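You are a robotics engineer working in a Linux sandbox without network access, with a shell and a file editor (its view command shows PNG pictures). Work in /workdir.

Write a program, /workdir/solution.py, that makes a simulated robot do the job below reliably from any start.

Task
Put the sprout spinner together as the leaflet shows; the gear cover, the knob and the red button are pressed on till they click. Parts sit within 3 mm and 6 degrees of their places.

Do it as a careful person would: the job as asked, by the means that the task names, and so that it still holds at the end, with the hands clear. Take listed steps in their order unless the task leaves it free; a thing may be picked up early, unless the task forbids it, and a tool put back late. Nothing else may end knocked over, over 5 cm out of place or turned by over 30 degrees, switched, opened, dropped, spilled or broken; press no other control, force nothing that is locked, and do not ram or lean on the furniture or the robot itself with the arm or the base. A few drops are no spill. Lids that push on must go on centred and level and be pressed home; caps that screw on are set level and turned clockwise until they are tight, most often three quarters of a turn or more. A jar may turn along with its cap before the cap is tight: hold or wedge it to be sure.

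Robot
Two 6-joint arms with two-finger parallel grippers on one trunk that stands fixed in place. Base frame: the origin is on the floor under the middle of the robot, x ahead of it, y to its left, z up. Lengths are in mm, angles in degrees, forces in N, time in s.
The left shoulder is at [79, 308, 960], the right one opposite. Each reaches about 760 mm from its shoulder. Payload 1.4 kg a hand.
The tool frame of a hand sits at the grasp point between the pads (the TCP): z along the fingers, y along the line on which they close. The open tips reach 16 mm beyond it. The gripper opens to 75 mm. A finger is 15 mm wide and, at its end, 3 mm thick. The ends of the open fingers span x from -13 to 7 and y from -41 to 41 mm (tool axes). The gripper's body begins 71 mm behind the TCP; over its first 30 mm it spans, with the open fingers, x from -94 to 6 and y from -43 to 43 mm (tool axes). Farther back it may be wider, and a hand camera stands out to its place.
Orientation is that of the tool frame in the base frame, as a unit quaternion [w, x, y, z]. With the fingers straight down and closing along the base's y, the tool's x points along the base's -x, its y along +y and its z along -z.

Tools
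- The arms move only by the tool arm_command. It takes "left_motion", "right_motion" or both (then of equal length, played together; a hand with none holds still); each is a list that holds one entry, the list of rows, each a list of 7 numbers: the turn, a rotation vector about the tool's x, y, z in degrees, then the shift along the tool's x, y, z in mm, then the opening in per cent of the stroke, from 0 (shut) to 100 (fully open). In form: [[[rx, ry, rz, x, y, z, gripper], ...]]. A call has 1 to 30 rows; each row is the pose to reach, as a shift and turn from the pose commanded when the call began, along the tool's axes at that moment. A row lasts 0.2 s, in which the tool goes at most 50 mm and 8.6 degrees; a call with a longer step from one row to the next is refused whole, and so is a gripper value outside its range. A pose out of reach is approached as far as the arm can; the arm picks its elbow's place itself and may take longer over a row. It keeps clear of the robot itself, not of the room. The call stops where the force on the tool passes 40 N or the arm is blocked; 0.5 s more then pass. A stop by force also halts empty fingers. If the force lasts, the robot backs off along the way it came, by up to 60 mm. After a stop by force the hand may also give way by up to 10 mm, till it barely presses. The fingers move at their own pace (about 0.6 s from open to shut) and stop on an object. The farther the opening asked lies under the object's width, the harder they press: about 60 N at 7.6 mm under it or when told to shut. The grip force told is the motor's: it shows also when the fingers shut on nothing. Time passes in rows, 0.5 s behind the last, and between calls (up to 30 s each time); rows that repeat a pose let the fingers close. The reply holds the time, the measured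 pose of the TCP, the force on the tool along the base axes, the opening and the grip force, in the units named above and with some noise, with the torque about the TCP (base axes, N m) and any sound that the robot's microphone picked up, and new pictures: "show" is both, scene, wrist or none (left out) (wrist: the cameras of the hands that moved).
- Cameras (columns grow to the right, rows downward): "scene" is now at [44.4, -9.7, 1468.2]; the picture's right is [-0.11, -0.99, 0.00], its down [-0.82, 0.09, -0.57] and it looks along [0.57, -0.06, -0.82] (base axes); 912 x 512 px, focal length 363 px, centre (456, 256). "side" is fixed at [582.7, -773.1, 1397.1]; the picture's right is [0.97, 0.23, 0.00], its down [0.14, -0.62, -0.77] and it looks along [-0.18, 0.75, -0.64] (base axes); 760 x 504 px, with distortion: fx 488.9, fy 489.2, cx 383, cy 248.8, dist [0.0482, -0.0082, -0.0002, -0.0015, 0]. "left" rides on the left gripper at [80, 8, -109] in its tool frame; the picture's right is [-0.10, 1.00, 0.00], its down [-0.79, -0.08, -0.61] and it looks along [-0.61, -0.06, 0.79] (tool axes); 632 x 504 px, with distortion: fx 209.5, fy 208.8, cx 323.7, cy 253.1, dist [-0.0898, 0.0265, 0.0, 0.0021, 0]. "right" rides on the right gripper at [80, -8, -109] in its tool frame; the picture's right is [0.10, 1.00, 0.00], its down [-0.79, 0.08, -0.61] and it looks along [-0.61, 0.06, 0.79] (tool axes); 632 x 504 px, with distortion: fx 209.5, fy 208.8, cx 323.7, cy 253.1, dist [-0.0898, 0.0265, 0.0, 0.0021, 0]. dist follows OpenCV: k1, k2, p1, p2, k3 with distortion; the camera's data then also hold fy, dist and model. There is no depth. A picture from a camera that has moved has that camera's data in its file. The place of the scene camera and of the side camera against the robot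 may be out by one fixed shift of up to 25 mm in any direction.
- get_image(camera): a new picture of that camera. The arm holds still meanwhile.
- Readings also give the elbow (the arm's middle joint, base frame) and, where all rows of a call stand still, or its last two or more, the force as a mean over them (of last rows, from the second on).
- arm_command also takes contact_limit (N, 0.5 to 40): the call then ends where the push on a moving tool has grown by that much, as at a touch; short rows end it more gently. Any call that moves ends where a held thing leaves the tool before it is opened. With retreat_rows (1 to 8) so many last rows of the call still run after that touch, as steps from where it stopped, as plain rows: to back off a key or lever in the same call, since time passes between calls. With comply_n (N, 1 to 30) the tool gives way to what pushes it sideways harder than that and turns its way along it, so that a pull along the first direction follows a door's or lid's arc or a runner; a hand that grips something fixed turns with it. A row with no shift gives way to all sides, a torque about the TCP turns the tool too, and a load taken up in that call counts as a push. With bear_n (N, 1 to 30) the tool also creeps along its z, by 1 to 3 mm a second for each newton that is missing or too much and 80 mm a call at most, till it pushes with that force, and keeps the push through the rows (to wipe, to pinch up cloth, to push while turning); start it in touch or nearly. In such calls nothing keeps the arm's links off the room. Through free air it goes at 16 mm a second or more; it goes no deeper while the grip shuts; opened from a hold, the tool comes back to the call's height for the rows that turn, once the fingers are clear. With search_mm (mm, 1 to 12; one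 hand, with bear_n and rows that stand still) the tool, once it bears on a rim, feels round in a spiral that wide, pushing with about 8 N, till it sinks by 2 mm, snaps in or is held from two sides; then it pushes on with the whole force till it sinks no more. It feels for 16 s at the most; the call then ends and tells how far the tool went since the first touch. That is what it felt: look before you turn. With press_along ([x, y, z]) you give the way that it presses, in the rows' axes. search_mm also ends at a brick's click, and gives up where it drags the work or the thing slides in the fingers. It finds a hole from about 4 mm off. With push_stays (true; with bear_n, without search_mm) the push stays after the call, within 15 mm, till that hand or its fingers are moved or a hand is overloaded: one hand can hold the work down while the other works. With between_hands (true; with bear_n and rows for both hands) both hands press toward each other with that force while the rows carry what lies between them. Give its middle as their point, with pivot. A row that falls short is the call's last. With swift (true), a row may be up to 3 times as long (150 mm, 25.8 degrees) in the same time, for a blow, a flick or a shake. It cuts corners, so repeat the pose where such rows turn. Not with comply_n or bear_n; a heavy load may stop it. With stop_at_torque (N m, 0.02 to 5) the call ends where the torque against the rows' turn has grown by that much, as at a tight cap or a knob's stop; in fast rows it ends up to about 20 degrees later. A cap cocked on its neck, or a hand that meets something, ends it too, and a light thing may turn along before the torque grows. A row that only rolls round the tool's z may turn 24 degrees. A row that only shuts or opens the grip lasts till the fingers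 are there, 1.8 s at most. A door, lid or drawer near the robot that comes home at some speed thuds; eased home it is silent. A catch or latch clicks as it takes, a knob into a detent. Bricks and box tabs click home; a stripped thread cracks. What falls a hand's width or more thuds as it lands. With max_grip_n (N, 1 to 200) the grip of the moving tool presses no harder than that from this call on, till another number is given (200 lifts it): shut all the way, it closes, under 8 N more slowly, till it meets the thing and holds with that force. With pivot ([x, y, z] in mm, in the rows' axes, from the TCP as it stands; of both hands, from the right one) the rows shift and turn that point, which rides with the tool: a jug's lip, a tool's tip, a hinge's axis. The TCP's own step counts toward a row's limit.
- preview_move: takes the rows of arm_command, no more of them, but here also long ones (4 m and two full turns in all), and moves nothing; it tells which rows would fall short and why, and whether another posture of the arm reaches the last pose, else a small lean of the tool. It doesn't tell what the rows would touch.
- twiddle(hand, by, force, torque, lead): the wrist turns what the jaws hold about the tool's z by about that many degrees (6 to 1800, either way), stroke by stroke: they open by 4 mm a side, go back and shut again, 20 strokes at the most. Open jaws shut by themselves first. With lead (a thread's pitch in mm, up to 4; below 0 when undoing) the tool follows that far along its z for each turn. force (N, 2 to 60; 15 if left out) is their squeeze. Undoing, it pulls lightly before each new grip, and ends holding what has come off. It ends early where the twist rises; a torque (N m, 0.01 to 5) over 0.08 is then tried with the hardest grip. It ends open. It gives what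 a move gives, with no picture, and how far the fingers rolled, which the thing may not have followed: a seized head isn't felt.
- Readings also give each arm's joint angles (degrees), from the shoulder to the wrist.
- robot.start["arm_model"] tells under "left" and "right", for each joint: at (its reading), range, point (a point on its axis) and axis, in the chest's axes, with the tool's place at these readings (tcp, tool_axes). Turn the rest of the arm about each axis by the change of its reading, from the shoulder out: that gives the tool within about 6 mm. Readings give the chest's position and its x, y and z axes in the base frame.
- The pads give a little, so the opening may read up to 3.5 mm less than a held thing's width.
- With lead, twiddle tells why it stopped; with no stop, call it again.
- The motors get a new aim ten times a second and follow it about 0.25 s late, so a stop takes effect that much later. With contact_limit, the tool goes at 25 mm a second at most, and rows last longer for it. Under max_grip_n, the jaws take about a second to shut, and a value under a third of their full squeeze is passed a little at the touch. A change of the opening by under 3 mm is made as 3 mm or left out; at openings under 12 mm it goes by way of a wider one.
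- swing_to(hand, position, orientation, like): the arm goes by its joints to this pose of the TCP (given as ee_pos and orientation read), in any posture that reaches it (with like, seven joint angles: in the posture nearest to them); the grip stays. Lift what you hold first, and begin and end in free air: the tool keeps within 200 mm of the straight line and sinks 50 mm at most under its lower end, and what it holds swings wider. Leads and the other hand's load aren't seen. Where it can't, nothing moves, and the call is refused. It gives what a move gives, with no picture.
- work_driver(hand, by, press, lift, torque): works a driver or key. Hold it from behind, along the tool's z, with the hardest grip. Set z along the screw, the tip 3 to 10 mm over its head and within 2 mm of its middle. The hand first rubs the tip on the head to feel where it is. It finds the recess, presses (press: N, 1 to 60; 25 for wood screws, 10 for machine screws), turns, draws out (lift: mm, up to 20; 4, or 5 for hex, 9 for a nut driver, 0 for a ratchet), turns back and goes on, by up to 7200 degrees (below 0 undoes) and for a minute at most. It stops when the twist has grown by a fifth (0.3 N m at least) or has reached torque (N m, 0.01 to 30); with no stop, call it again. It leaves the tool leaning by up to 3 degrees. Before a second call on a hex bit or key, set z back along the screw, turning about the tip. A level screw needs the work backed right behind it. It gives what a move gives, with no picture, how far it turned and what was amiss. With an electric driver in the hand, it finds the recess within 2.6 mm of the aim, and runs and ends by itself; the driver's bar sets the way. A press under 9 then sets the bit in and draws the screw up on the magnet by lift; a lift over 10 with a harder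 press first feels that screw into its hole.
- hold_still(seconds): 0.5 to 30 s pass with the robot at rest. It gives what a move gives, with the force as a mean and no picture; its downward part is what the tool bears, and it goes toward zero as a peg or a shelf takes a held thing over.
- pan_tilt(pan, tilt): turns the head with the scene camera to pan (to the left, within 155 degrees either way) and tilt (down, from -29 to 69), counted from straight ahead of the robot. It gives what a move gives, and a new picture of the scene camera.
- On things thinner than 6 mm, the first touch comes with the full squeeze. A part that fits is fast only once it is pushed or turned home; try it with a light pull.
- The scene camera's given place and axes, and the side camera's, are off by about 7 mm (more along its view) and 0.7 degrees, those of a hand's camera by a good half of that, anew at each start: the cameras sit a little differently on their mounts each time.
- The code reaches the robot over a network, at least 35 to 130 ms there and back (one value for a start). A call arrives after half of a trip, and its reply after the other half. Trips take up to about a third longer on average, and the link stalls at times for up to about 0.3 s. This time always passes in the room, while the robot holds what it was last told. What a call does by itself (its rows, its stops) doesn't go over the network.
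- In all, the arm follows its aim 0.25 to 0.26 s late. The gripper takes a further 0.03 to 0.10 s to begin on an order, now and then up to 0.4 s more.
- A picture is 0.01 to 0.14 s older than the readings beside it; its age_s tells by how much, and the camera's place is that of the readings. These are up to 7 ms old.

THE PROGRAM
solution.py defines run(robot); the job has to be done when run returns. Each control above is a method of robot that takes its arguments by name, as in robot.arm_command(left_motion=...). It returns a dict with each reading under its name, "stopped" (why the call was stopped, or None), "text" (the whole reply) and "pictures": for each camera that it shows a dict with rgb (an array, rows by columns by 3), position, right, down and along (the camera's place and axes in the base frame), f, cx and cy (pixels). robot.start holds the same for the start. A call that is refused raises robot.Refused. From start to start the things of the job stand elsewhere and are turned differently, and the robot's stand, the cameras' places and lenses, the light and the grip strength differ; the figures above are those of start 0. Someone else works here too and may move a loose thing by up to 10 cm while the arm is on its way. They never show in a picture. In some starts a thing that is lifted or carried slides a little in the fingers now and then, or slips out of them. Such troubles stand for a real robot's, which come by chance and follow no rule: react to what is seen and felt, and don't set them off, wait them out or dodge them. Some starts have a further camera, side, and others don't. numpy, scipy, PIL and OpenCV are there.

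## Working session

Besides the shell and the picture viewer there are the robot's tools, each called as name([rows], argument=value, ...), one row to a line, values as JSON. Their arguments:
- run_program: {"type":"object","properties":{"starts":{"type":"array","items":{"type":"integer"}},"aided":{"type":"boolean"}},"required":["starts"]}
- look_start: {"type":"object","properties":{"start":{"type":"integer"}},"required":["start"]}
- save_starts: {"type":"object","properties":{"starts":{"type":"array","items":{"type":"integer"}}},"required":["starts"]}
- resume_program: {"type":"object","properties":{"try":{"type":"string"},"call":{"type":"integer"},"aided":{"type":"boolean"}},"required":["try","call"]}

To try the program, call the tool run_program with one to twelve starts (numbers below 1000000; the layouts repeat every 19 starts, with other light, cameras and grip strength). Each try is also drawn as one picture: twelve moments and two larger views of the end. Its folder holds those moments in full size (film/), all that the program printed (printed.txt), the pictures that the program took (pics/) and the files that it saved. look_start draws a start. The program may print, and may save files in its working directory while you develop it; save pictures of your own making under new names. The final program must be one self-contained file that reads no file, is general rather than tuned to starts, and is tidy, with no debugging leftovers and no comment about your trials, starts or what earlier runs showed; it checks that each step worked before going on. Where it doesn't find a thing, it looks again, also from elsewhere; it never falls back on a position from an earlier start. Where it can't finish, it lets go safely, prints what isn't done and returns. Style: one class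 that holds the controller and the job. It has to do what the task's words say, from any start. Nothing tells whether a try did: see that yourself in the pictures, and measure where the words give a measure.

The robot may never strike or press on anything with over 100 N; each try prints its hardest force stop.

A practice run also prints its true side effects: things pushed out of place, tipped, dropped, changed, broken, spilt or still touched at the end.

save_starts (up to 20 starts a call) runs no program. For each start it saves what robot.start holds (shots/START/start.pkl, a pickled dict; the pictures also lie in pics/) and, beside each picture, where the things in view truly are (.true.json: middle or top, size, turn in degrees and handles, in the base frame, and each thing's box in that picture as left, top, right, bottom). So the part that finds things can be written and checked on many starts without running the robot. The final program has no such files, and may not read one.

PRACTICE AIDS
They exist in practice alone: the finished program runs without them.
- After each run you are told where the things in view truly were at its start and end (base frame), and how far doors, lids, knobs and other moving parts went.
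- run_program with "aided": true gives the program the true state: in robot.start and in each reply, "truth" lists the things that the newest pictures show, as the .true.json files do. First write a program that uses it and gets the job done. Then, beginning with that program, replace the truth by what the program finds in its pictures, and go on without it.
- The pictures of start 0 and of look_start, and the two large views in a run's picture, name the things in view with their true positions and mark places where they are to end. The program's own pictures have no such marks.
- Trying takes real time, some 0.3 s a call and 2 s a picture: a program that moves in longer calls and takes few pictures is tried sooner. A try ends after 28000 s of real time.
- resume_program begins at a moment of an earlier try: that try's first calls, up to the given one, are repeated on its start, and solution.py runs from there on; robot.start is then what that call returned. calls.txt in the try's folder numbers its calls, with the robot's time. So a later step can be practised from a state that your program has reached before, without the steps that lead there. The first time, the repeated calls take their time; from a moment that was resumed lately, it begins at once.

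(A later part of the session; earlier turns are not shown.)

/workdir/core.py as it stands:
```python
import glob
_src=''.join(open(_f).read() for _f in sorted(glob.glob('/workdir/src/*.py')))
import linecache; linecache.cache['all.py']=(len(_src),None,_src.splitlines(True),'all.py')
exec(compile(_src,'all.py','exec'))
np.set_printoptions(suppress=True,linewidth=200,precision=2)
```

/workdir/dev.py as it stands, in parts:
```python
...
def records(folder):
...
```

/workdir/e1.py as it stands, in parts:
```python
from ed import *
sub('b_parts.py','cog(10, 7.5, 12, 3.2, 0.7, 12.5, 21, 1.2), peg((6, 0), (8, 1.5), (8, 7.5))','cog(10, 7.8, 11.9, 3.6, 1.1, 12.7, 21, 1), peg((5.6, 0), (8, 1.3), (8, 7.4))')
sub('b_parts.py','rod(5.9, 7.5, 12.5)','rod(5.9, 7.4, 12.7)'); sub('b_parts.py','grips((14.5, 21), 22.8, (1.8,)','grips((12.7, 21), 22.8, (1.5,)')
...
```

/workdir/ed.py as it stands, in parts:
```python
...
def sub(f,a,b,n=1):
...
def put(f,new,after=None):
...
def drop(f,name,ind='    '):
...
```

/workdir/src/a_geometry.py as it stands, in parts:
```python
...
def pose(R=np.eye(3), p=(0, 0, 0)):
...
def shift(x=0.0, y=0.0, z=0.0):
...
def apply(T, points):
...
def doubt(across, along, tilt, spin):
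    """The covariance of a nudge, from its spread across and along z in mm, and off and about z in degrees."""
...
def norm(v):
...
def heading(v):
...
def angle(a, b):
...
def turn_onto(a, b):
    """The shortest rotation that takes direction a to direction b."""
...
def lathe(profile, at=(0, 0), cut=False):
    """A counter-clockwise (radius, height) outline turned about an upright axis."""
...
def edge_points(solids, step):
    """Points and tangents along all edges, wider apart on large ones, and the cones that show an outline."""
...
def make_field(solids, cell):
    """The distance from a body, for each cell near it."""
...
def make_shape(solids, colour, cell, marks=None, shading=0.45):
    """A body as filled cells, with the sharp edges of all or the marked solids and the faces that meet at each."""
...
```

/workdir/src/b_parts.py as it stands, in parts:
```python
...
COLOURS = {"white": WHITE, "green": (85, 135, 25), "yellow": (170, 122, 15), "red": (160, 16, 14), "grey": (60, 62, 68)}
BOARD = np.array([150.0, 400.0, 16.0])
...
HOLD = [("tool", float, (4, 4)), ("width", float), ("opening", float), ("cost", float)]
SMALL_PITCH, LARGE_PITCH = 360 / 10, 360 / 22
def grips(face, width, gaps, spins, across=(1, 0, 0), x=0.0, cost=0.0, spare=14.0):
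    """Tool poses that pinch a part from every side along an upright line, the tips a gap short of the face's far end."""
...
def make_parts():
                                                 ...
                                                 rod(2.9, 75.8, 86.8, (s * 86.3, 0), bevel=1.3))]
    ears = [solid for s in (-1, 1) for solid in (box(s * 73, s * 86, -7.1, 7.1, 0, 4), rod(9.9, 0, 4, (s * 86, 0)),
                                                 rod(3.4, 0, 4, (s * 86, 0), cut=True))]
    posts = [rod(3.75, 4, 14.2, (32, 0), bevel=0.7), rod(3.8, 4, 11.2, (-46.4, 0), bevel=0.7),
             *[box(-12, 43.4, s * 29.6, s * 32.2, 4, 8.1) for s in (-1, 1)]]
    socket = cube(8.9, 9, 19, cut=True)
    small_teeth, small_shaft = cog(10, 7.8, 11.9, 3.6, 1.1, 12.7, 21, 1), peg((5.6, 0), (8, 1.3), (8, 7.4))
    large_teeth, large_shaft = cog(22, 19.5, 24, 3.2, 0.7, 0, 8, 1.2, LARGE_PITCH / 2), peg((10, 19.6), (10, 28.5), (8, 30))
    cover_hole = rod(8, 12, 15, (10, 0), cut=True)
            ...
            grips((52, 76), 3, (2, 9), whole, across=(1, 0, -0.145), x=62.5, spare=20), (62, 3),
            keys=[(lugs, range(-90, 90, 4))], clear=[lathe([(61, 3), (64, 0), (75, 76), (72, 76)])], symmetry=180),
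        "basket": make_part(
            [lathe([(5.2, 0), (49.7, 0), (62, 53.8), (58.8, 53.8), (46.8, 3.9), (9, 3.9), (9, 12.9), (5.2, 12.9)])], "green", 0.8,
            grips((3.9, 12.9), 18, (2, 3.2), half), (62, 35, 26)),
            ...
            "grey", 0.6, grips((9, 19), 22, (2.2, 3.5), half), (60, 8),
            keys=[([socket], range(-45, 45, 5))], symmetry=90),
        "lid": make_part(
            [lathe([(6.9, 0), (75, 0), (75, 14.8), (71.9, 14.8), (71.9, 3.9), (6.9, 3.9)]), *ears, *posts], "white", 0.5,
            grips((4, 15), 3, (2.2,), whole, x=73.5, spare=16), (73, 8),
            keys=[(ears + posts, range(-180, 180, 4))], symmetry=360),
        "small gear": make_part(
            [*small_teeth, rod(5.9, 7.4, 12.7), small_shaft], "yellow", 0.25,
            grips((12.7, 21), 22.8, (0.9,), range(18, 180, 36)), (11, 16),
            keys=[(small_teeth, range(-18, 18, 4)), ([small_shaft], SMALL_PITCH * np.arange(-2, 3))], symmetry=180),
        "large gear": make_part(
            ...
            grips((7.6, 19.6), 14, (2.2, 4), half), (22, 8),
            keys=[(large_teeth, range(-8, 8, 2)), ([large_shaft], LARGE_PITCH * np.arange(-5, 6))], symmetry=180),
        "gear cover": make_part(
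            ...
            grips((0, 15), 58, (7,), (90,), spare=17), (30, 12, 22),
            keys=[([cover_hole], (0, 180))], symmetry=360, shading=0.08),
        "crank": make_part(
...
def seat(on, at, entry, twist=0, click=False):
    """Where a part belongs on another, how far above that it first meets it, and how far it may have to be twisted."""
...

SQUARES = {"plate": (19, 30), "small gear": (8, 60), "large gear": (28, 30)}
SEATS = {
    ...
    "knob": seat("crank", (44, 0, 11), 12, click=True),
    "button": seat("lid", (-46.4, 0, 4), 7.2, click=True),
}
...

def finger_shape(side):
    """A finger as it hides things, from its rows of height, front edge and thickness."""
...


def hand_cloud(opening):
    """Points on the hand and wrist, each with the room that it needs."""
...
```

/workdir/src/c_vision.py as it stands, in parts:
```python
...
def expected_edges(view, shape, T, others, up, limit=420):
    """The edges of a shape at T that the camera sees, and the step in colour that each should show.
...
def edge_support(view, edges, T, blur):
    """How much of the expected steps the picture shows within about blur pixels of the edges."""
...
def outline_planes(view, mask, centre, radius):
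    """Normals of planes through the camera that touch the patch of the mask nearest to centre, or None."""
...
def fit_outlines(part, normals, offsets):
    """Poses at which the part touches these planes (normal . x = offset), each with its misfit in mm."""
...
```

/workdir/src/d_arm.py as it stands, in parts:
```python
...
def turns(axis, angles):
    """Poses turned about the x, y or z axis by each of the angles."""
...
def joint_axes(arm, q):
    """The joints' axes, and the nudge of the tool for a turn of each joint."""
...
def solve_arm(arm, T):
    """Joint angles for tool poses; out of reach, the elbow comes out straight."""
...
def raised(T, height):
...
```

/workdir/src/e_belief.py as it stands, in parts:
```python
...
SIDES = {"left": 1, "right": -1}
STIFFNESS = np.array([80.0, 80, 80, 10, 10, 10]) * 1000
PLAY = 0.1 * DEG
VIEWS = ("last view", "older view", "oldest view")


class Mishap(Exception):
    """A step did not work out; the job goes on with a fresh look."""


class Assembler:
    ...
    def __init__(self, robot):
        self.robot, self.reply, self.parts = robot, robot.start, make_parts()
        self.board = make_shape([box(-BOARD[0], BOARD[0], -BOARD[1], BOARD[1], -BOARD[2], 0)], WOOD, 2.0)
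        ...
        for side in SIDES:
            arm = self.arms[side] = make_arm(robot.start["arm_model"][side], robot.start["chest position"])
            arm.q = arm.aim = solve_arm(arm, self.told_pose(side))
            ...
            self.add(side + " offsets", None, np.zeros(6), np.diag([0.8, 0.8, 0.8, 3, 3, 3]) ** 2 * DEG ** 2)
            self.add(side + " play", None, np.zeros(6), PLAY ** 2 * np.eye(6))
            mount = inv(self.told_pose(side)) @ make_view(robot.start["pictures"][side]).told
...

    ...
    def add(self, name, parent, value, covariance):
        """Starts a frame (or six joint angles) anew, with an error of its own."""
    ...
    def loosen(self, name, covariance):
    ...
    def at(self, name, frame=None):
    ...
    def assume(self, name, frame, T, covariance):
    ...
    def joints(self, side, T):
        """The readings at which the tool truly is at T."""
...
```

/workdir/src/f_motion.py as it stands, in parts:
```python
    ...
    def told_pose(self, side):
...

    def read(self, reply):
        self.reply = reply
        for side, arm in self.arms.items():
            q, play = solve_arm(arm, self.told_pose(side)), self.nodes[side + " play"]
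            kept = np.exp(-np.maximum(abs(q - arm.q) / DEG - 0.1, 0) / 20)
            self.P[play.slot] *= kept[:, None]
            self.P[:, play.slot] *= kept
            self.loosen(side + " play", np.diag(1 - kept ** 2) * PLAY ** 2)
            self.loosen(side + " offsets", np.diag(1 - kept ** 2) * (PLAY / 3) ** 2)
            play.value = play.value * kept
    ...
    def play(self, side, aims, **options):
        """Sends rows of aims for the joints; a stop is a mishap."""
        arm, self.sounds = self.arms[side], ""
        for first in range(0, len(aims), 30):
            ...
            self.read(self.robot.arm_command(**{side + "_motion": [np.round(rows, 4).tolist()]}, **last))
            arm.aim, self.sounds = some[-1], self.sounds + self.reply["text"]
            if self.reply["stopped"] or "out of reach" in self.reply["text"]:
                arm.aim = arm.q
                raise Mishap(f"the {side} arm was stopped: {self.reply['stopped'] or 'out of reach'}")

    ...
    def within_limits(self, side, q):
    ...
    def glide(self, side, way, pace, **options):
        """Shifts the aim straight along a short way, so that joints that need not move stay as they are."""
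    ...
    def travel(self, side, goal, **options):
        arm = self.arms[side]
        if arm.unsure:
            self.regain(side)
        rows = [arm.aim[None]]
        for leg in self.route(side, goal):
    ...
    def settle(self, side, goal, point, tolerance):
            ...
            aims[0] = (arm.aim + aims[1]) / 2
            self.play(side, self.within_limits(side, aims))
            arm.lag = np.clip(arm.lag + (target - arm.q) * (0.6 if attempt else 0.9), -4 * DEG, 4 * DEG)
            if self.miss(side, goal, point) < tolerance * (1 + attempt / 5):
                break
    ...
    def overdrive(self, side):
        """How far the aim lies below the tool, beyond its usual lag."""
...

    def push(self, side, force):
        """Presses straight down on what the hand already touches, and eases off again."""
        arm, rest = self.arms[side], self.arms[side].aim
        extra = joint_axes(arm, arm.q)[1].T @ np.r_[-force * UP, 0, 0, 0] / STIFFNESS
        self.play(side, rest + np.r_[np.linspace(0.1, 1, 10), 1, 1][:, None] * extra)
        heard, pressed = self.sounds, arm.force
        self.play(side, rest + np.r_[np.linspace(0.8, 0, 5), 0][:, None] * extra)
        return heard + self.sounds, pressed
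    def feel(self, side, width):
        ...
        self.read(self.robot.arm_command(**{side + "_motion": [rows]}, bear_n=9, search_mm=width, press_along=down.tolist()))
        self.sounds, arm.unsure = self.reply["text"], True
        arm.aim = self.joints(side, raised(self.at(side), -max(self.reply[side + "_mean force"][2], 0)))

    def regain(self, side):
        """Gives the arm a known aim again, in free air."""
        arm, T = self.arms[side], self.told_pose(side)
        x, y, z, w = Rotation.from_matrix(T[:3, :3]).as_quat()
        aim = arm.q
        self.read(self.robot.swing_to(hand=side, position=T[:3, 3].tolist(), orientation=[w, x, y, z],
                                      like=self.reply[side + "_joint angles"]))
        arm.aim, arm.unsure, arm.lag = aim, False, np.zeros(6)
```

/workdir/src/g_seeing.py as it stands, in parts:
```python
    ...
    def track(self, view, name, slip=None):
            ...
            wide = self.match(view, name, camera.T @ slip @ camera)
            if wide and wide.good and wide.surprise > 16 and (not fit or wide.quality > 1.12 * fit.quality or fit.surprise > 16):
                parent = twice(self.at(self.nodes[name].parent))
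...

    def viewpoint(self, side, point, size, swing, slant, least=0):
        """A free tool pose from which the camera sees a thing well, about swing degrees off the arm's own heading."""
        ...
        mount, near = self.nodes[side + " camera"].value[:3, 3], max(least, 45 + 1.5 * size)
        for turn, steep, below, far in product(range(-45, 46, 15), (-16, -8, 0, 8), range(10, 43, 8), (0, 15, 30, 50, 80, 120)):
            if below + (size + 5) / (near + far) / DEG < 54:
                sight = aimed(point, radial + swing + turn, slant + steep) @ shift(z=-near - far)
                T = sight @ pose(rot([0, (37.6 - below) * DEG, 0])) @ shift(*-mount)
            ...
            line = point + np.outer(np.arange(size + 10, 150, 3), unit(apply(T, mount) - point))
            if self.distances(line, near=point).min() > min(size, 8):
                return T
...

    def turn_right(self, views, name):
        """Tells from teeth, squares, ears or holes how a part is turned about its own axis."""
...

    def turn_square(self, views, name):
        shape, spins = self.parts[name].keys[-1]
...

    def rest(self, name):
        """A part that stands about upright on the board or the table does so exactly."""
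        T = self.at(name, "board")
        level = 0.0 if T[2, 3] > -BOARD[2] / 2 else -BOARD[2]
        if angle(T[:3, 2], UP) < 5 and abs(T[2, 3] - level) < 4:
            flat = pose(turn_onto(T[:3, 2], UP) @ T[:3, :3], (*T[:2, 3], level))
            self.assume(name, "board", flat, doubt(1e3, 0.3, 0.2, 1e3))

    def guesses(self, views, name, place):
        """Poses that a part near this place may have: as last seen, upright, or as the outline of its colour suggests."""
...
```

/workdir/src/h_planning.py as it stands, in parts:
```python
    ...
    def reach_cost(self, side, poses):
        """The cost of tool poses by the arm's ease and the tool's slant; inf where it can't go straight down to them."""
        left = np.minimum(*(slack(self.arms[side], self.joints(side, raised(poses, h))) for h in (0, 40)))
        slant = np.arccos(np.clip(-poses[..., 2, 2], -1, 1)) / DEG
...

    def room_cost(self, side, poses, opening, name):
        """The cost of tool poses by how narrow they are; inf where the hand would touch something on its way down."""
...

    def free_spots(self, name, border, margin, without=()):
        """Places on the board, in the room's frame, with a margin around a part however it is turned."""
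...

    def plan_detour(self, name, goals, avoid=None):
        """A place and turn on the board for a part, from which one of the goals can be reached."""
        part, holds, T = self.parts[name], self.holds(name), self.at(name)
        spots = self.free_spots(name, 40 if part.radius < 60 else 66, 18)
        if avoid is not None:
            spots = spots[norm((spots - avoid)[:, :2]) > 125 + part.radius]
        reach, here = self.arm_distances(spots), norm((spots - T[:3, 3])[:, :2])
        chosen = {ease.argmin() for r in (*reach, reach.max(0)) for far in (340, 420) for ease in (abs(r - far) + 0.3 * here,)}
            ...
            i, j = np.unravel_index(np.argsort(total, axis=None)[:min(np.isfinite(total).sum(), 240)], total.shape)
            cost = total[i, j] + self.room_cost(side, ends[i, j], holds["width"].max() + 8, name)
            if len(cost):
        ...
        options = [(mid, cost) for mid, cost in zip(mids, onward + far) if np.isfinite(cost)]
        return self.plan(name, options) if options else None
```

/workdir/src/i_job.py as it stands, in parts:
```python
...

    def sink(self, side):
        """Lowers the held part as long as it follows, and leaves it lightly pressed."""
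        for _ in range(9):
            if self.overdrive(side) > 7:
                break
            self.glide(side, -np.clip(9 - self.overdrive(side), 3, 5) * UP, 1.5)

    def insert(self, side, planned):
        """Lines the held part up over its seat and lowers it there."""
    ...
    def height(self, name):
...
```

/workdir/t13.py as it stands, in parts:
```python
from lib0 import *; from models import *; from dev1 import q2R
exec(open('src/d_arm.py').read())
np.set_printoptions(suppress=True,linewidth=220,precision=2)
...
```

```bash
cd /workdir && cat t28.py mfit.py | cut -c1-220; ls runs/015_start5
```

```text
from viz import *
import re
for s in sys.argv[2:]:
    r=Run(f'runs/{sys.argv[1]}_start{s}'); V=[x for x in r.S if x['tag']=='view' and x['camera']!='scene']
    for sn,nx in zip(V,V[1:]):
        st=sn['state']; name=st['arms'][sn['camera']].held
        if name not in SEATS or nx['state']['arms'][sn['camera']].held: continue
        v=r.view(sn['n'],sn['camera']); A=r.A; on=SEATS[name].on
        if norm(A.at(name,'bowl')[:2,3])>60 or A.height(name)>2: continue
        ref='lid' if 'lid' in A.placed else 'bowl'; tool=A.at(sn['camera'],v.frame); ax=twice(tool)
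        S=A.at(on,v.frame)@SEATS[name].T; T=A.at(name,v.frame); L=A.at(ref,v.frame); sight=turn_onto(UP,T[:3,3]).T
        f=A.match(v,ref,doubt(2,3,1,1)); g=A.match(v,name,ax@np.diag([3,1,3,1*DEG,2*DEG,2*DEG])**2@ax.T)
        if not f or not g: continue
        S2=f.T@inv(L)@S; W=A.at(sn['camera'])
        print(re.sub(r'(?<=[\d.\[]) +',' ','%2s:%d %-10s yaw%4.0f p%2.0f belief%s ref%s part%s direct%s'%(s,sn['n'],name,heading(W[:3,1])-90,angle(W[:3,2],-UP),*[(sight@d).round(1) for d in ((T-S)[:3,3],(S2-S)[:3,3],(g.T
"refine model parameters on recorded views: Gauss-Newton on edge offsets, poses marginalised"
from viz import *
from scipy.spatial import cKDTree
import glob
def gather(name,folders,near=260,limit=40,want=None):
    out=[]
    for f in folders:
        r=Run(f); S=[x for x in r.S]
        for i,sn in enumerate(S):
            if sn['tag']!='view' or sn['camera']=='scene' or (want and not want(f,sn)): continue
            nx=[x for x in S[i+1:i+4] if x['tag']!='view' and x['tag']!='identify' and x['n']==sn['n']]
            if name not in sn['state']['known']: continue
            A=r.restore(sn); T=A.at(name,sn['frame']); c=apply(T,A.parts[name].centre)
            if norm(c)>near or c[2]<30 or angle(c,UP)>48: continue
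            v=r.view(sn['n'],sn['camera']); A.track(v,'board'); fit=A.match(v,name,doubt(1,1,2,2))
            if fit and fit.quality>.2 and fit.cover>.5:
                del v.tints; out.append(Record(v=v,T=fit.T,others=A.around(v,name),up=A.at(v.frame)[2,:3],tag='%s:%d'%(f.split('_start')[1],sn['n']),q=fit.quality,d=norm(c),held=A.nodes[name].parent in SIDES,T0=T))
    out=[out[i] for i in np.unique(np.linspace(0,len(out)-1,limit).astype(int))]; print(len(out),'views',[int(o.d) for o in out]); return out
def refine(build,p0,obs,tint,cell,fixed=(),rounds=4,sd=1.0,shading=.45):
    p=dict(p0); keys=[k for k in p if k not in fixed]; col=COLOURS[tint]
    for it in range(rounds):
        sh=make_shape(build(Record(**p)),col,cell,None,shading); alts=[]
        for k in keys:
            so=build(Record(**{**p,k:p[k]+.05})); P,Tn,cones=edge_points(so,.25); alts.append(Record(P=P,T=Tn,N=Tn,bend=0*P[:,0],cones=cones))
        H=np.eye(len(keys))/sd**2; g=np.array([(p0[k]-p[k])/sd**2 for k in keys]); Q=[]
        for o in obs:
            e=expected_edges(o.v,sh,o.T,o.others,o.up,700)
            if len(e.P)<30: continue
            fit=fit_edges(o.v,e,o.T,o.T,doubt(1,1,1.5,1.5),it==0); o.T=fit.T; o.q=fit.quality; Q.append(fit.quality); o.e=e
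            u,n,J=edge_slopes(o.v,e,o.T); found,offs=edge_response(o.v,e,u,n,3),np.arange(-2.5,2.6,.5); a,b,c=found[:,:-2],found[:,1:-1],found[:,2:]
            merit=np.where((b>a)&(b>=c)&(b>.08),np.minimum(b,1)*np.exp(-(offs/1.5)**2/4),0); best=(np.arange(len(u)),merit.argmax(1))
            miss=(offs+.25*(a-c)/np.minimum(a-2*b+c,-1e-6))[best]; w=e.trust*np.where(merit[best]>0,np.clip(b[best]/.4-.2,0,1),0)/(1+(miss/(1.5 if it<2 else .9))**2)**2/4
            K=[]
            for al in alts:
                P,Tn,_,_=contours(al,inv(o.T)[:3,3]); _,i=cKDTree(np.c_[P,abs(Tn)*3]).query(np.c_[e.P,abs(e.tangent)*3]); d=P[i]-e.P; d-=Tn[i]*(d*Tn[i]).sum(1)[:,None]
                d[norm(d)>.16]=0; K.append(((d@o.T[:3,:3].T)*J[:,:3]).sum(1)/.05)
            K=np.array(K).T; Hp=J.T@(J*w[:,None])+np.linalg.inv(doubt(3,3,3,3)); C=K.T@(J*w[:,None])@np.linalg.inv(Hp)
            H+=K.T@(K*w[:,None])-C@J.T@(K*w[:,None]); g+=K.T@(w*miss)-C@J.T@(w*miss)
        d=np.clip(np.linalg.solve(H,g)*1.3,-.7,.7)
        for k,x in zip(keys,d): p[k]+=x
        print(it,'q %.3f'%np.mean(Q),end='; ')
    print(); print(', '.join('%s=%.2f(%.2f)'%(k,p[k],s) for k,s in zip(keys,np.sqrt(np.diag(np.linalg.inv(H)))))); return p
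def look(obs,centre,half,size=400,dots=True,cols=3):
    ims=[]
    for o in obs:
        c=apply(o.T,centre); z=unit(c); x=unit(np.cross(z,o.up)); y=np.cross(z,x)
        u,w=np.meshgrid(*[np.linspace(-half,half,size)]*2); m=project(o.v,c+u[...,None]*x+w[...,None]*y).astype(np.float32)
        im=cv2.remap(o.v.image,m[...,0],m[...,1],cv2.INTER_CUBIC); lo,hi=np.percentile(im,[1,99.5]); im=gam(np.clip((im-lo)/(hi-lo)*255,0,255),.8)
        if dots:
            X=apply(o.T,o.e.P); X=X*(c@z/(X@z))[:,None]-c
            for a in (np.c_[X@x,X@y]/half+1)/2*(size-1): cv2.circle(im,(int(a[0]*16),int(a[1]*16)),14,(255,0,255),-1,cv2.LINE_AA,4)
        ims.append(text(im,'%s %.0fmm q%.2f'%(o.tag,o.d,o.q)))
    return ims
calls.pkl
calls.txt
film
film.png
log.txt
pics
printed.txt
snaps.pkl
solution.py
```

```bash
cd /workdir && python - <<'E'
from dev import *
R=list(records('runs/015_start5'))
o=R[233][2]; print([k for k in o]); print(o['text'][-300:])
E
grep -h -E "!!" runs/01[0-5]_start*/log.txt | sed 's/^ *[0-9]* *//' | cut -c1-260 | sort | uniq -c | sort -rn | head -20; grep -E ">>>" runs/01[0-5]_start*/log.txt | cut -c1-120 | grep -v -E "File|Trace" | head -50
```

```text
['stopped', 'text', 't', 'left_ee_pos', 'left_orientation', 'left_wrist_force', 'left_mean force', 'left_torque', 'left_gripper_width', 'left_gripper_force', 'left_joint angles', 'left_elbow', 'right_ee_pos', 'right_orientation', 'right_wrist_force', 'right_mean force', 'right_torque', 'right_gripper_width', 'right_gripper_force', 'right_joint angles', 'right_elbow', "left joints allow a turn about the tool's z of", 'chest position', 'chest axes', 'head pan, tilt', 'heard', 'pictures']
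ht_joint angles: [-12.7, -23.7, 0.0, 110.7, 26.9, 86.9, 0.6]
right_elbow: [-24.1, -281.0, 1202.1]
left joints allow a turn about the tool's z of: [70.0, -170.0]
chest position: [0.0, -0.1, 959.9]
chest axes: [[1.0, 0.0, 0.0], [0.0, 1.0, 0.0], [0.0, 0.0, 1.0]]
head pan, tilt: [-0.1, 56.1]
heard: snap
      1 !! None ['the right tool went since the first touch: [0.9, 0.2, -0.4]']
      1 !! None ['the right tool went since the first touch: [0.6, 0.1, -0.5]']
      1 !! None ['the right tool went since the first touch: [0.1, 0.6, -0.4]']
      1 !! None ['the left tool went since the first touch: [0.5, 0.1, -0.2]']
      1 !! None ['the left tool went since the first touch: [-0.1, -1.0, 0.2]']
      1 !! None ['heard: snap']
runs/010_start2/log.txt:164 >>> the fingers did not close on the small gear
runs/010_start2/log.txt:164 >>> not done: the small gear
runs/010_start7/log.txt: 55 >>> the fingers met something on their way to the basket
runs/010_start7/log.txt:128 >>> the basket does not go onto its seat
runs/010_start7/log.txt:128 >>> not done: the basket
runs/014_start1/log.txt: 29 >>> the fingers did not close on the small gear
runs/014_start1/log.txt: 45 >>> the fingers did not close on the small gear
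runs/014_start1/log.txt: 62 >>> the small gear is not in the hand as it should be
runs/014_start1/log.txt:207 >>> the fingers did not close on the small gear
runs/014_start1/log.txt:211 >>> the small gear is not to be seen
runs/014_start1/log.txt:212 >>> the small gear is not to be seen
runs/014_start1/log.txt:213 >>> the small gear is not to be seen
runs/014_start1/log.txt:214 >>> the small gear is not to be seen
runs/014_start1/log.txt:215 >>> the small gear is not to be seen
runs/014_start1/log.txt:215 >>> not done: the small gear
runs/014_start10/log.txt: 44 >>> the basket is not in the hand as it should be
runs/014_start10/log.txt: 44 >>> not done: the basket
runs/014_start4/log.txt: 62 >>> the fingers did not close on the basket
runs/014_start4/log.txt:151 >>> the lid does not sit right
runs/014_start4/log.txt:151 >>> not done: the lid
runs/014_start5/log.txt:163 >>> the small gear does not sit right
runs/014_start5/log.txt:163 >>> not done: the small gear
runs/014_start7/log.txt:158 >>> the small gear does not sit right
runs/014_start7/log.txt:158 >>> not done: the small gear
runs/015_start10/log.txt:174 >>> the small gear does not sit right
runs/015_start10/log.txt:174 >>> not done: the small gear
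runs/015_start14/log.txt:245 >>> the gear cover does not sit right
runs/015_start14/log.txt:245 >>> not done: the gear cover
runs/015_start27/log.txt: 34 >>> a place is out of sight
runs/015_start27/log.txt: 37 >>> a place is out of sight
runs/015_start4/log.txt: 20 >>> no way to take the small gear
runs/015_start4/log.txt: 28 >>> no way to take the small gear
runs/015_start4/log.txt: 35 >>> no way to take the small gear
runs/015_start4/log.txt: 41 >>> no way to take the small gear
runs/015_start4/log.txt: 48 >>> no way to take the small gear
runs/015_start4/log.txt: 55 >>> no way to take the small gear
runs/015_start4/log.txt: 62 >>> no way to take the small gear
runs/015_start4/log.txt: 69 >>> no way to take the small gear
runs/015_start4/log.txt: 72 >>> no way to take the basket
runs/015_start4/log.txt: 74 >>> no way to take the basket
runs/015_start4/log.txt: 76 >>> no way to take the basket
runs/015_start4/log.txt: 78 >>> no way to take the basket
runs/015_start4/log.txt: 80 >>> no way to take the basket
runs/015_start4/log.txt: 82 >>> no way to take the basket
runs/015_start4/log.txt: 82 >>> not done: the basket
runs/015_start5/log.txt:360 >>> the crank does not go onto its seat
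runs/015_start5/log.txt:360 >>> not done: the crank
runs/015_start7/log.txt:129 >>> the lid is no longer where it was
runs/015_start7/log.txt:264 >>> the gear cover does not sit right
runs/015_start7/log.txt:264 >>> not done: the gear cover
```

```bash
cd /workdir && cp -r src src_015 && python - <<'E'
from ed import *
# ---- parts
put('b_parts.py','''
def make_part(solids, tint, cell, holds, spot, key=None, square=None, clear=(), symmetry=None, shading=0.45):
    """spot: radius, height and length of its patch of colour; key, square: solids that tell its turn, and the turns to try."""
    shape = make_shape(solids, COLOURS[tint], cell, shading=shading)
    cloud = edge_points([*solids, *clear], 2.5)[0]
    filled = np.argwhere(shape.grid)
    centre = (shape.low + shape.high) / 2
    key, square = (mark and (make_shape(solids, COLOURS[tint], cell, mark[0]), mark[1]) for mark in (key, square))
    return Record(shape=shape, tint=tint, holds=np.array(holds, HOLD), spot=spot, symmetry=symmetry, centre=centre, cloud=cloud,
                  radius=norm(cloud - centre).max(), hull=cloud[ConvexHull(cloud).vertices], key=key, square=square,
                  inner=shape.low + cell * filled[np.random.RandomState(0).randint(len(filled), size=200)],
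                  field=make_field([*solids, *clear], 1.5 if cell > 0.55 else 1.0))
''')
f='b_parts.py'
sub(f,'keys=[(lugs, range(-90, 90, 4))]','key=(lugs, range(-90, 90, 4))')
sub(f,'keys=[([socket], range(-45, 45, 5))]','square=([socket], range(-45, 45, 3))')
sub(f,'keys=[(ears + posts, range(-180, 180, 4))]','key=(ears + posts, range(-180, 180, 4))')
sub(f,'keys=[(small_teeth, range(-18, 18, 4)), ([small_shaft], SMALL_PITCH * np.arange(-2, 3))]','key=(small_teeth, range(-18, 18, 4)), square=([small_shaft], SMALL_PITCH * np.arange(-2, 3))')
sub(f,'keys=[(large_teeth, range(-8, 8, 2)), ([large_shaft], LARGE_PITCH * np.arange(-5, 6))]','key=(large_teeth, range(-8, 8, 2)), square=([large_shaft], LARGE_PITCH * np.arange(-5, 6))')
sub(f,'keys=[([cover_hole], (0, 180))]','key=([cover_hole], (0, 180))')
sub(f,'"large gear": (28, 30)}','"large gear": (27, 55)}')
sub(f,'lathe([(5.2, 0), (49.7, 0), (62, 53.8), (58.8, 53.8), (46.8, 3.9), (9, 3.9), (9, 12.9), (5.2, 12.9)])','lathe([(5.3, 0), (50.2, 0), (62.6, 54.3), (59.4, 54.3), (47.3, 4), (9.1, 4), (9.1, 13), (5.3, 13)])')
sub(f,'lathe([(6.9, 0), (75, 0), (75, 14.8), (71.9, 14.8), (71.9, 3.9), (6.9, 3.9)])','lathe([(7, 0), (75.5, 0), (75.5, 15), (72.4, 15), (72.4, 4), (7, 4)])')
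sub(f,'''box(s * 73, s * 86, -7.1, 7.1, 0, 4), rod(9.9, 0, 4, (s * 86, 0)),
                                                 rod(3.4, 0, 4, (s * 86, 0), cut=True))''','''box(s * 74, s * 86.4, -7.1, 7.1, 0, 4), rod(10, 0, 4, (s * 86.4, 0)),
                                                 rod(3.4, 0, 4, (s * 86.4, 0), cut=True))''')
sub(f,'rod(3.8, 4, 11.2, (-46.4, 0), bevel=0.7)','rod(3.8, 4, 11.2, (-46.7, 0), bevel=0.7)')
sub(f,'box(-12, 43.4, s * 29.6, s * 32.2, 4, 8.1)','box(-12, 43.7, s * 29.8, s * 32.4, 4, 8.1)')
sub(f,'x=73.5, spare=16','x=74, spare=16')
sub(f,'seat("lid", (-46.4, 0, 4), 7.2','seat("lid", (-46.7, 0, 4), 7.2')
sub(f,'cog(10, 7.8, 11.9, 3.6, 1.1, 12.7, 21, 1)','cog(10, 7.75, 11.8, 3.6, 1.1, 12.7, 20.9, 1)')
sub(f,'cog(22, 19.5, 24, 3.2, 0.7,','cog(22, 19.4, 23.85, 3.2, 0.7,')
sub(f,'grips((12.7, 21), 22.8, (0.9,), range(18, 180, 36)), (11, 16),','''grips((12.7, 21), 22.8, (0.9,), range(18, 180, 36)) + grips((12.7, 21), 23.8, (0.9,), range(0, 180, 36), cost=2), (11, 16),''')
# ---- arm
put('d_arm.py','''
def slack(arm, q, roll=0):
    """Degrees left to the nearest joint limit, with some more kept for the last joint."""
    return (np.minimum(q - arm.low, arm.high - q) / DEG - (0, 0, 0, 0, 0, roll)).min(-1)
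''')
put('d_arm.py','''
def aimed(p, yaw, pitch, roll=0):
    """The tool at p with the fingers pitched from straight down toward the heading yaw."""
    return pose(rz(yaw) @ rot([0, (180 - pitch) * DEG, 0]) @ rot([roll * DEG, 0, 0]), p)
''')
# ---- belief
f='e_belief.py'
sub(f,'PLAY = 0.1 * DEG\n','PLAY = np.array([0.15, 0.1, 0.1, 0.12, 0.12, 0.12]) * DEG\nPLAY_SPAN = np.array([2.5, 15, 15, 15, 8, 8]) * DEG\n')
sub(f,'PLAY ** 2 * np.eye(6)','np.diag(PLAY ** 2)')
sub(f,'self.robot, self.reply, self.parts = robot, robot.start, make_parts()','self.robot, self.reply, self.parts, self.clicked = robot, robot.start, make_parts(), False')
put(f,'''
    def forget(self, side, moved):
        """The farther the joints move, the less is known of how their play lies."""
        kept, play = np.exp(-moved / PLAY_SPAN), self.nodes[side + " play"]
        self.P[play.slot] *= kept[:, None]
        self.P[:, play.slot] *= kept
        self.loosen(side + " play", np.diag((1 - kept ** 2) * PLAY ** 2))
        self.loosen(side + " offsets", np.diag(1 - np.exp(-moved / DEG / 10)) * (0.04 * DEG) ** 2)
        play.value = play.value * kept
''',after='assume')
# ---- motion
f='f_motion.py'
put(f,'''
    def read(self, reply):
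        self.reply = reply
        self.clicked |= any(sound in str(reply.get("heard")) for sound in ("snap", "click"))
        for side, arm in self.arms.items():
            q = solve_arm(arm, self.told_pose(side))
            self.forget(side, np.maximum(abs(q - arm.q) - 0.08 * DEG, 0))
            arm.q, arm.width, arm.force = q, reply[side + "_gripper_width"], np.array(reply[side + "_wrist_force"])
''')
sub(f,'arm, self.sounds = self.arms[side], ""','arm = self.arms[side]')
sub(f,'arm.aim, self.sounds = some[-1], self.sounds + self.reply["text"]','arm.aim = some[-1]')
sub(f,'                arm.aim = arm.q\n','                arm.aim, arm.unsure = arm.q, True\n')
sub(f,'            self.play(side, self.within_limits(side, aims))\n','            self.play(side, self.within_limits(side, aims))\n            self.forget(side, abs(away))\n')
put(f,'''
    def lift(self, side, height, pace, **options):
        """Eases off any push and goes straight up by about this height."""
        level = self.at(side)[2, 3] + height
        for _ in range(4):
            self.glide(side, max(level - self.at(side)[2, 3] + self.overdrive(side) + 3, 5) * UP, pace, **options)
            if self.at(side)[2, 3] > level - 4:
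                break
''',after='descend')
put(f,'''
    def sink(self, side):
        """Lowers the tool as long as it follows, and leaves it lightly pressed."""
        for _ in range(9):
            if self.overdrive(side) > 7:
                break
            self.glide(side, -np.clip(9 - self.overdrive(side), 3, 5) * UP, 1.5)
''',after='lift')
drop('i_job.py','sink')
put(f,'''
    def swivel(self, side, axis, spins):
        """Turns the tool through these degrees about the upright through a point, as far as there is room."""
        arm = self.arms[side]
        turned = shift(*axis) @ turns(2, spins * DEG) @ shift(*-axis)
        q = self.joints(side, turned @ self.tools(side, arm.aim - arm.lag))
        room = self.room(side, turned @ self.at(side), arm.width, load=False)
        bad = spins[(slack(arm, q) < 0) | (room < min(room[0] - 0.5, 1))]
        q = q[(spins < bad[bad > 0].min(initial=99)) & (spins > bad[bad < 0].max(initial=-99))]
        self.play(side, np.vstack([q, q[-1]]) + arm.lag)
''',after='twist')
drop(f,'twist')
put(f,'''
    def push(self, side, force):
        """Presses straight down on what the hand already touches, and eases off again."""
        arm = self.arms[side]
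        extra = joint_axes(arm, arm.q)[1].T @ np.r_[-force * UP, 0, 0, 0] / STIFFNESS
        self.play(side, arm.aim + np.r_[np.linspace(0.1, 1, 10), 1, 1, 1, np.linspace(0.8, 0, 5), 0][:, None] * extra)
''')
sub(f,'self.sounds, arm.unsure = self.reply["text"], True\n        arm.aim = self.joints(side, raised(self.at(side), -max(self.reply[side + "_mean force"][2], 0)))',
 'arm.aim, arm.unsure = self.joints(side, raised(self.at(side), -np.clip(arm.force[2], 8, 12))) + arm.lag, True')
put(f,'''
    def regain(self, side):
        """Gives the arm a known aim again where it has lost it, in free air."""
        arm, T = self.arms[side], self.told_pose(side)
        if arm.unsure:
            x, y, z, w = Rotation.from_matrix(T[:3, :3]).as_quat()
            aim = arm.q
            self.read(self.robot.swing_to(hand=side, position=T[:3, 3].tolist(), orientation=[w, x, y, z],
                                          like=self.reply[side + "_joint angles"]))
            arm.aim, arm.unsure, arm.lag = aim, False, np.zeros(6)
''')
sub(f,'        if arm.unsure:\n            self.regain(side)\n        rows','        self.regain(side)\n        rows')
# ---- seeing
f='g_seeing.py'
put(f,'''
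    def turn_by(self, views, name, mark):
        """Tells from teeth, squares, ears or holes how a part is turned about its own axis."""
        shape, spins = mark
        sums, blur = np.zeros((len(spins), 2)), 1.6 if self.parts[name].tint == "white" else 0.8
        for view in views:
            T, others, up = self.at(name, view.frame), self.around(view, name), self.at(view.frame)[2, :3]
            for k, spin in enumerate(spins):
                edges = expected_edges(view, shape, T @ pose(rz(spin)), others, up, limit=160)
                if len(edges.P):
                    sums[k] += edge_support(view, edges, T @ pose(rz(spin)), blur)
        scores = sums[:, 0] / (sums[:, 1] + 0.3 * sums[:, 1].mean() + 1)
        self.nodes[name].value = self.nodes[name].value @ pose(rz(spins[scores.argmax()]))
        return scores
''',after='viewpoint')
drop(f,'turn_right'); drop(f,'turn_square')
put(f,'''
    def identify(self, views, name, point):
        """Settles a part's pose from views of a point in the board's frame; False where it isn't there."""
        belief, part, trials = (self.P.copy(), dict(self.nodes)), self.parts[name], []

        def refit(T, covariance):
            self.P, self.nodes = belief[0].copy(), dict(belief[1])
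            self.add(name, "board", T, covariance)
            fits = [self.track(view, name) for view in views]
            return sum(fit.quality * min(fit.cover / 0.85, 1) for fit in fits if fit) / len(views)

        for T in self.guesses(views, name, point):
            if part.tint == "white":
                refit(T, doubt(5, 1, 0.5, 1))
                self.turn_by(views, name, part.key)
                T = self.nodes[name].value
            quality = refit(T, doubt(4, 1, 1, 3) if part.tint == "white" else doubt(2.5, 2.5, 5, 5))
            T, afloat = self.nodes[name].value, self.distances(apply(self.at(name), part.cloud), (name,)).min()
            trials.append((quality * (1.25 if T[2, 2] > 0.98 else 1) / (1 + (afloat / 8) ** 2), T))
        merit, T = max(trials, key=lambda trial: trial[0], default=(0, None))
        if merit < 0.1:
            self.P, self.nodes = belief
            return False
        if part.key and part.tint != "white":
            self.add(name, "board", T, 0)
            self.turn_by(views, name, part.key)
            T = self.nodes[name].value
        refit(T, doubt(1.5, 1.5, 3, 2))
        self.rest(name)
        self.known.add(name)
        return merit
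''')
drop(f,'refit')
put(f,'''
    def guesses(self, views, name, point):
        """Poses that a part near this point may have: as last seen, upright, or as the outline of its colour suggests."""
        part, normals, offsets = self.parts[name], [], []
        found = [self.at(name, "board")] if name in self.known else []
        if part.tint == "white":
            return found + [shift(*point - part.centre)]
        for view in views:
            camera = self.at(view.frame, "board")
            planes = outline_planes(view, self.free_mask(view, name) > 0, apply(inv(camera), point), part.radius)
            if planes is None:
                return found
            normals.append(planes @ camera[:3, :3].T)
            offsets.append(normals[-1] @ camera[:3, 3])
        fits = fit_outlines(part, np.vstack(normals), np.concatenate(offsets))
        return found + [T for misfit, T in fits if misfit < 1.25 * fits[0][0] + 0.15 or T[2, 2] > 0.98]
''')
put(f,'''
    def rest(self, name):
        """A part that stands about upright on the board or the table, and leans on nothing, does so exactly."""
        T, part = self.at(name, "board"), self.parts[name]
        level = 0.0 if apply(T, part.cloud)[:, 2].mean() > part.centre[2] - BOARD[2] / 2 else -BOARD[2]
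        flat = pose(turn_onto(T[:3, 2], UP) @ T[:3, :3], (*T[:2, 3], level))
        if angle(T[:3, 2], UP) < 14 and abs(apply(T, part.cloud) - apply(flat, part.cloud))[:, 2].mean() < 3.5:
            self.assume(name, "board", flat, doubt(1e3, 0.3, 0.2, 1e3))
''')
sub(f,'''            if wide and wide.good and wide.surprise > 16 and (not fit or wide.quality > 1.12 * fit.quality or fit.surprise > 16):''',
'''            if wide and wide.good and wide.surprise > 16 and (not fit or not fit.good or fit.surprise > 25
                                                              or wide.quality > 1.25 * fit.quality):''')
sub(f,'''product(range(-45, 46, 15), (-16, -8, 0, 8), range(10, 43, 8), (0, 15, 30, 50, 80, 120))''','''product(range(-60, 61, 15), (-16, -8, 0, 8, 24), range(10, 43, 8), (0, 15, 30, 50, 80, 130))''')
sub(f,'slant + steep) @','min(slant + steep, 70)) @')
# ---- planning
f='h_planning.py'
put(f,'''
    def clearance(self, cloud, poses, without):
        """For each tool pose, the least room beyond what the points of a cloud need."""
        least = [np.zeros(0)]
        for first in range(0, len(poses), 100):
            T = poses[first:first + 100]
            X = cloud[:, :3] @ T[:, :3, :3].transpose(0, 2, 1) + T[:, None, :3, 3]
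            least.append((self.distances(X, without) - cloud[:, 3]).min(1))
        return np.concatenate(least)
''',after='distances')
put(f,'''
    def room(self, side, poses, opening, load=True):
        """The clearance of the hand, and of what it holds, at each tool pose."""
        cloud, held = hand_cloud(opening), self.arms[side].held
        if held and load:
            points = apply(self.at(held, side), self.parts[held].cloud)
            cloud = np.vstack([cloud, np.c_[points, np.zeros(len(points))]])
        return self.clearance(cloud, poses, (held,))
''')
sub(f,'slack(self.arms[side], self.joints(side, raised(poses, h))) for','slack(self.arms[side], self.joints(side, raised(poses, h)), 8) for')
put(f,'''
    def room_cost(self, poses, opening, name):
        """The cost of tool poses by how narrow or blind they are; inf where the hand would touch something on its way down."""
        low, high = (self.clearance(hand_cloud(opening), raised(poses, h), (name,)) for h in (0, 14))
        cost = (np.maximum(2 - low, 0) / 1.5) ** 2 + (np.maximum(9 - high, 0) / 4) ** 2
        return np.where((low > 0.4) & (high > 3), cost + 3 * (self.clearance(SIGHT, poses, (name,)) < 0), np.inf)
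''')
put(f,'''
    def takes(self, side, name):
        """The grips that a hand can make on a part as it lies, with their costs."""
        holds, T = self.holds(name).copy(), self.at(name)
        holds["cost"] += self.reach_cost(side, T @ holds["tool"])
        for opening in set(holds["opening"]):
            some = np.isfinite(holds["cost"]) & (holds["opening"] == opening)
            holds["cost"][some] += self.room_cost(T @ holds["tool"][some], opening, name)
        return holds[np.isfinite(holds["cost"])]

    def best_pair(self, side, name, holds, goals, costs):
        """The cheapest of these grips with one of these poses of the part to end in, or None."""
        goals = np.broadcast_to(goals, (len(holds), np.shape(costs)[-1], 4, 4))
        total, best = holds["cost"][:, None] + costs, None
        i, j = np.nonzero(np.isfinite(total))
        ends = goals[i, j] @ holds["tool"][i]
        total = total[i, j] + self.reach_cost(side, ends)
        order = np.argsort(total)[:min(np.isfinite(total).sum(), 3000)]
        for first in range(0, len(order), 60):
            some = order[first:first + 60]
            if best and total[some[0]] > best.cost:
                break
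            for width in set(holds["width"][i[some]]):
                alike = some[holds["width"][i[some]] == width]
                cost = total[alike] + self.room_cost(ends[alike], width + 8, name)
                k = alike[cost.argmin()]
                if cost.min() < (best.cost if best else np.inf):
                    best = Record(cost=cost.min(), side=side, hold=holds[i[k]], goal=goals[i[k], j[k]])
        return best
'''.split('\n\n    def best_pair')[0],after='room_cost')
put(f,'''
    def best_pair(self, side, name, holds, goals, costs):
        """The cheapest of these grips with one of these poses of the part to end in, or None."""
        goals = np.broadcast_to(goals, (len(holds), np.shape(costs)[-1], 4, 4))
        total, best = holds["cost"][:, None] + costs, None
        i, j = np.nonzero(np.isfinite(total))
        ends = goals[i, j] @ holds["tool"][i]
        total = total[i, j] + self.reach_cost(side, ends)
        order = np.argsort(total)[:min(np.isfinite(total).sum(), 3000)]
        for first in range(0, len(order), 60):
            some = order[first:first + 60]
            if best and total[some[0]] > best.cost:
                break
            for width in set(holds["width"][i[some]]):
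                alike = some[holds["width"][i[some]] == width]
                cost = total[alike] + self.room_cost(ends[alike], width + 8, name)
                k = alike[cost.argmin()]
                if cost.min() < (best.cost if best else np.inf):
                    best = Record(cost=cost.min(), side=side, hold=holds[i[k]], goal=goals[i[k], j[k]])
        return best
''',after='takes')
put(f,'''
    def plan(self, name, goals):
        """The cheapest way to take a part as it lies and set it at one of the goals, (pose in the room, cost)."""
        poses, costs = map(np.array, zip(*goals))
        return cheapest(self.best_pair(side, name, self.takes(side, name), poses, costs) for side in SIDES)
''')
sub(f,'self.room_cost(side, ends[i, j], holds["width"].max() + 8, name)','self.room_cost(ends[i, j], holds["width"].max() + 8, name)')
put(f,'''
    def plan_lying(self, side, name, holds, avoid=None):
        """The cheapest way to leave a part on the board from one of these grips, as nearly upright as the hand can turn it."""
        part, spots = self.parts[name], self.spare_spots(name, avoid)
        ease = abs(norm(spots[:, :2] - self.arms[side].links[0][:2, 3]) - 400) + 0.2 * norm((spots - self.at(name)[:3, 3])[:, :2])
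        spot, best = spots[ease.argmin()], None
        radial = heading(spot - self.arms[side].links[0][:3, 3])
        tools = np.array([aimed(spot, radial + yaw, pitch, roll) for yaw in range(-90, 91, 45)
                          for pitch in range(-60, 61, 5) for roll in range(-45, 46, 15)])
        for some in np.array_split(holds[np.argsort(holds["cost"])[:400]], 4):
            goals = tools @ np.linalg.inv(some["tool"])[:, None]
            tilt = np.arccos(np.clip(goals[..., 2, 2], -1, 1)) / DEG
            for T in (goals[i, j] for i, j in np.argwhere(tilt < 8)):
                T[:3, :3] = turn_onto(T[:3, 2], UP) @ T[:3, :3]
            goals[..., :3, 3] = spot - goals[..., :3, :3] @ part.centre
            goals[..., 2, 3] = spot[2] - np.min([goals[..., 2, :3] @ corner for corner in part.hull], 0)
            useful = tilt < max(angle(self.at(name)[:3, 2], UP) - 25, 8) + 180 * bool(self.arms[side].held)
            costs = np.where(useful, (tilt > 8) * (6 + tilt), np.inf)
            best = cheapest([best, self.best_pair(side, name, some, goals, costs)])
        return best
''',after='plan_detour')
put(f,'''
    def spare_spots(self, name, avoid=None):
        """Places where a part can be left for a while, away from the one to avoid."""
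        large = self.parts[name].radius > 60
        for margin in (18, 8, -100):
            spots = self.free_spots(name, 66 if large else 45, margin)
            if avoid is not None:
                spots = spots[norm((spots - avoid)[:, :2]) > 125 + self.parts[name].radius]
            if len(spots):
                return spots
''',after='free_spots')
sub(f,'''        spots = self.free_spots(name, 40 if part.radius < 60 else 66, 18)
        if avoid is not None:
            spots = spots[norm((spots - avoid)[:, :2]) > 125 + part.radius]
''','''        spots = self.spare_spots(name, avoid)
''')
sub(f,'        return self.plan(name, options) if options else None\n','''        return (options and self.plan(name, options)
                or cheapest(self.plan_lying(side, name, self.takes(side, name), avoid) for side in SIDES))
''')
sub('e_belief.py','class Mishap','''def cheapest(plans):
    return min(filter(None, plans), key=lambda plan: plan.cost, default=None)


class Mishap''')
sub('b_parts.py','def finger_shape(side):','''SIGHT = np.linspace((12, 0, -8, 3), (80, 0, -109, 3), 20)


def finger_shape(side):''')
sub('b_parts.py','28)]\n\n\nSIGHT','28)]\nSIGHT')
E
grep -n "def room_cost" -A8 src/h_planning.py | head -12
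```

```text
53:    def room_cost(self, poses, opening, name):
54-        """The cost of tool poses by how narrow or blind they are; inf where the hand would touch something on its way down."""
55-        low, high = (self.clearance(hand_cloud(opening), raised(poses, h), (name,)) for h in (0, 14))
56-        cost = (np.maximum(2 - low, 0) / 1.5) ** 2 + (np.maximum(9 - high, 0) / 4) ** 2
57-        return np.where((low > 0.4) & (high > 3), cost + 3 * (self.clearance(SIGHT, poses, (name,)) < 0), np.inf)
58-
59-    def takes(self, side, name):
60-        """The grips that a hand can make on a part as it lies, with their costs."""
61-        holds, T = self.holds(name).copy(), self.at(name)
```

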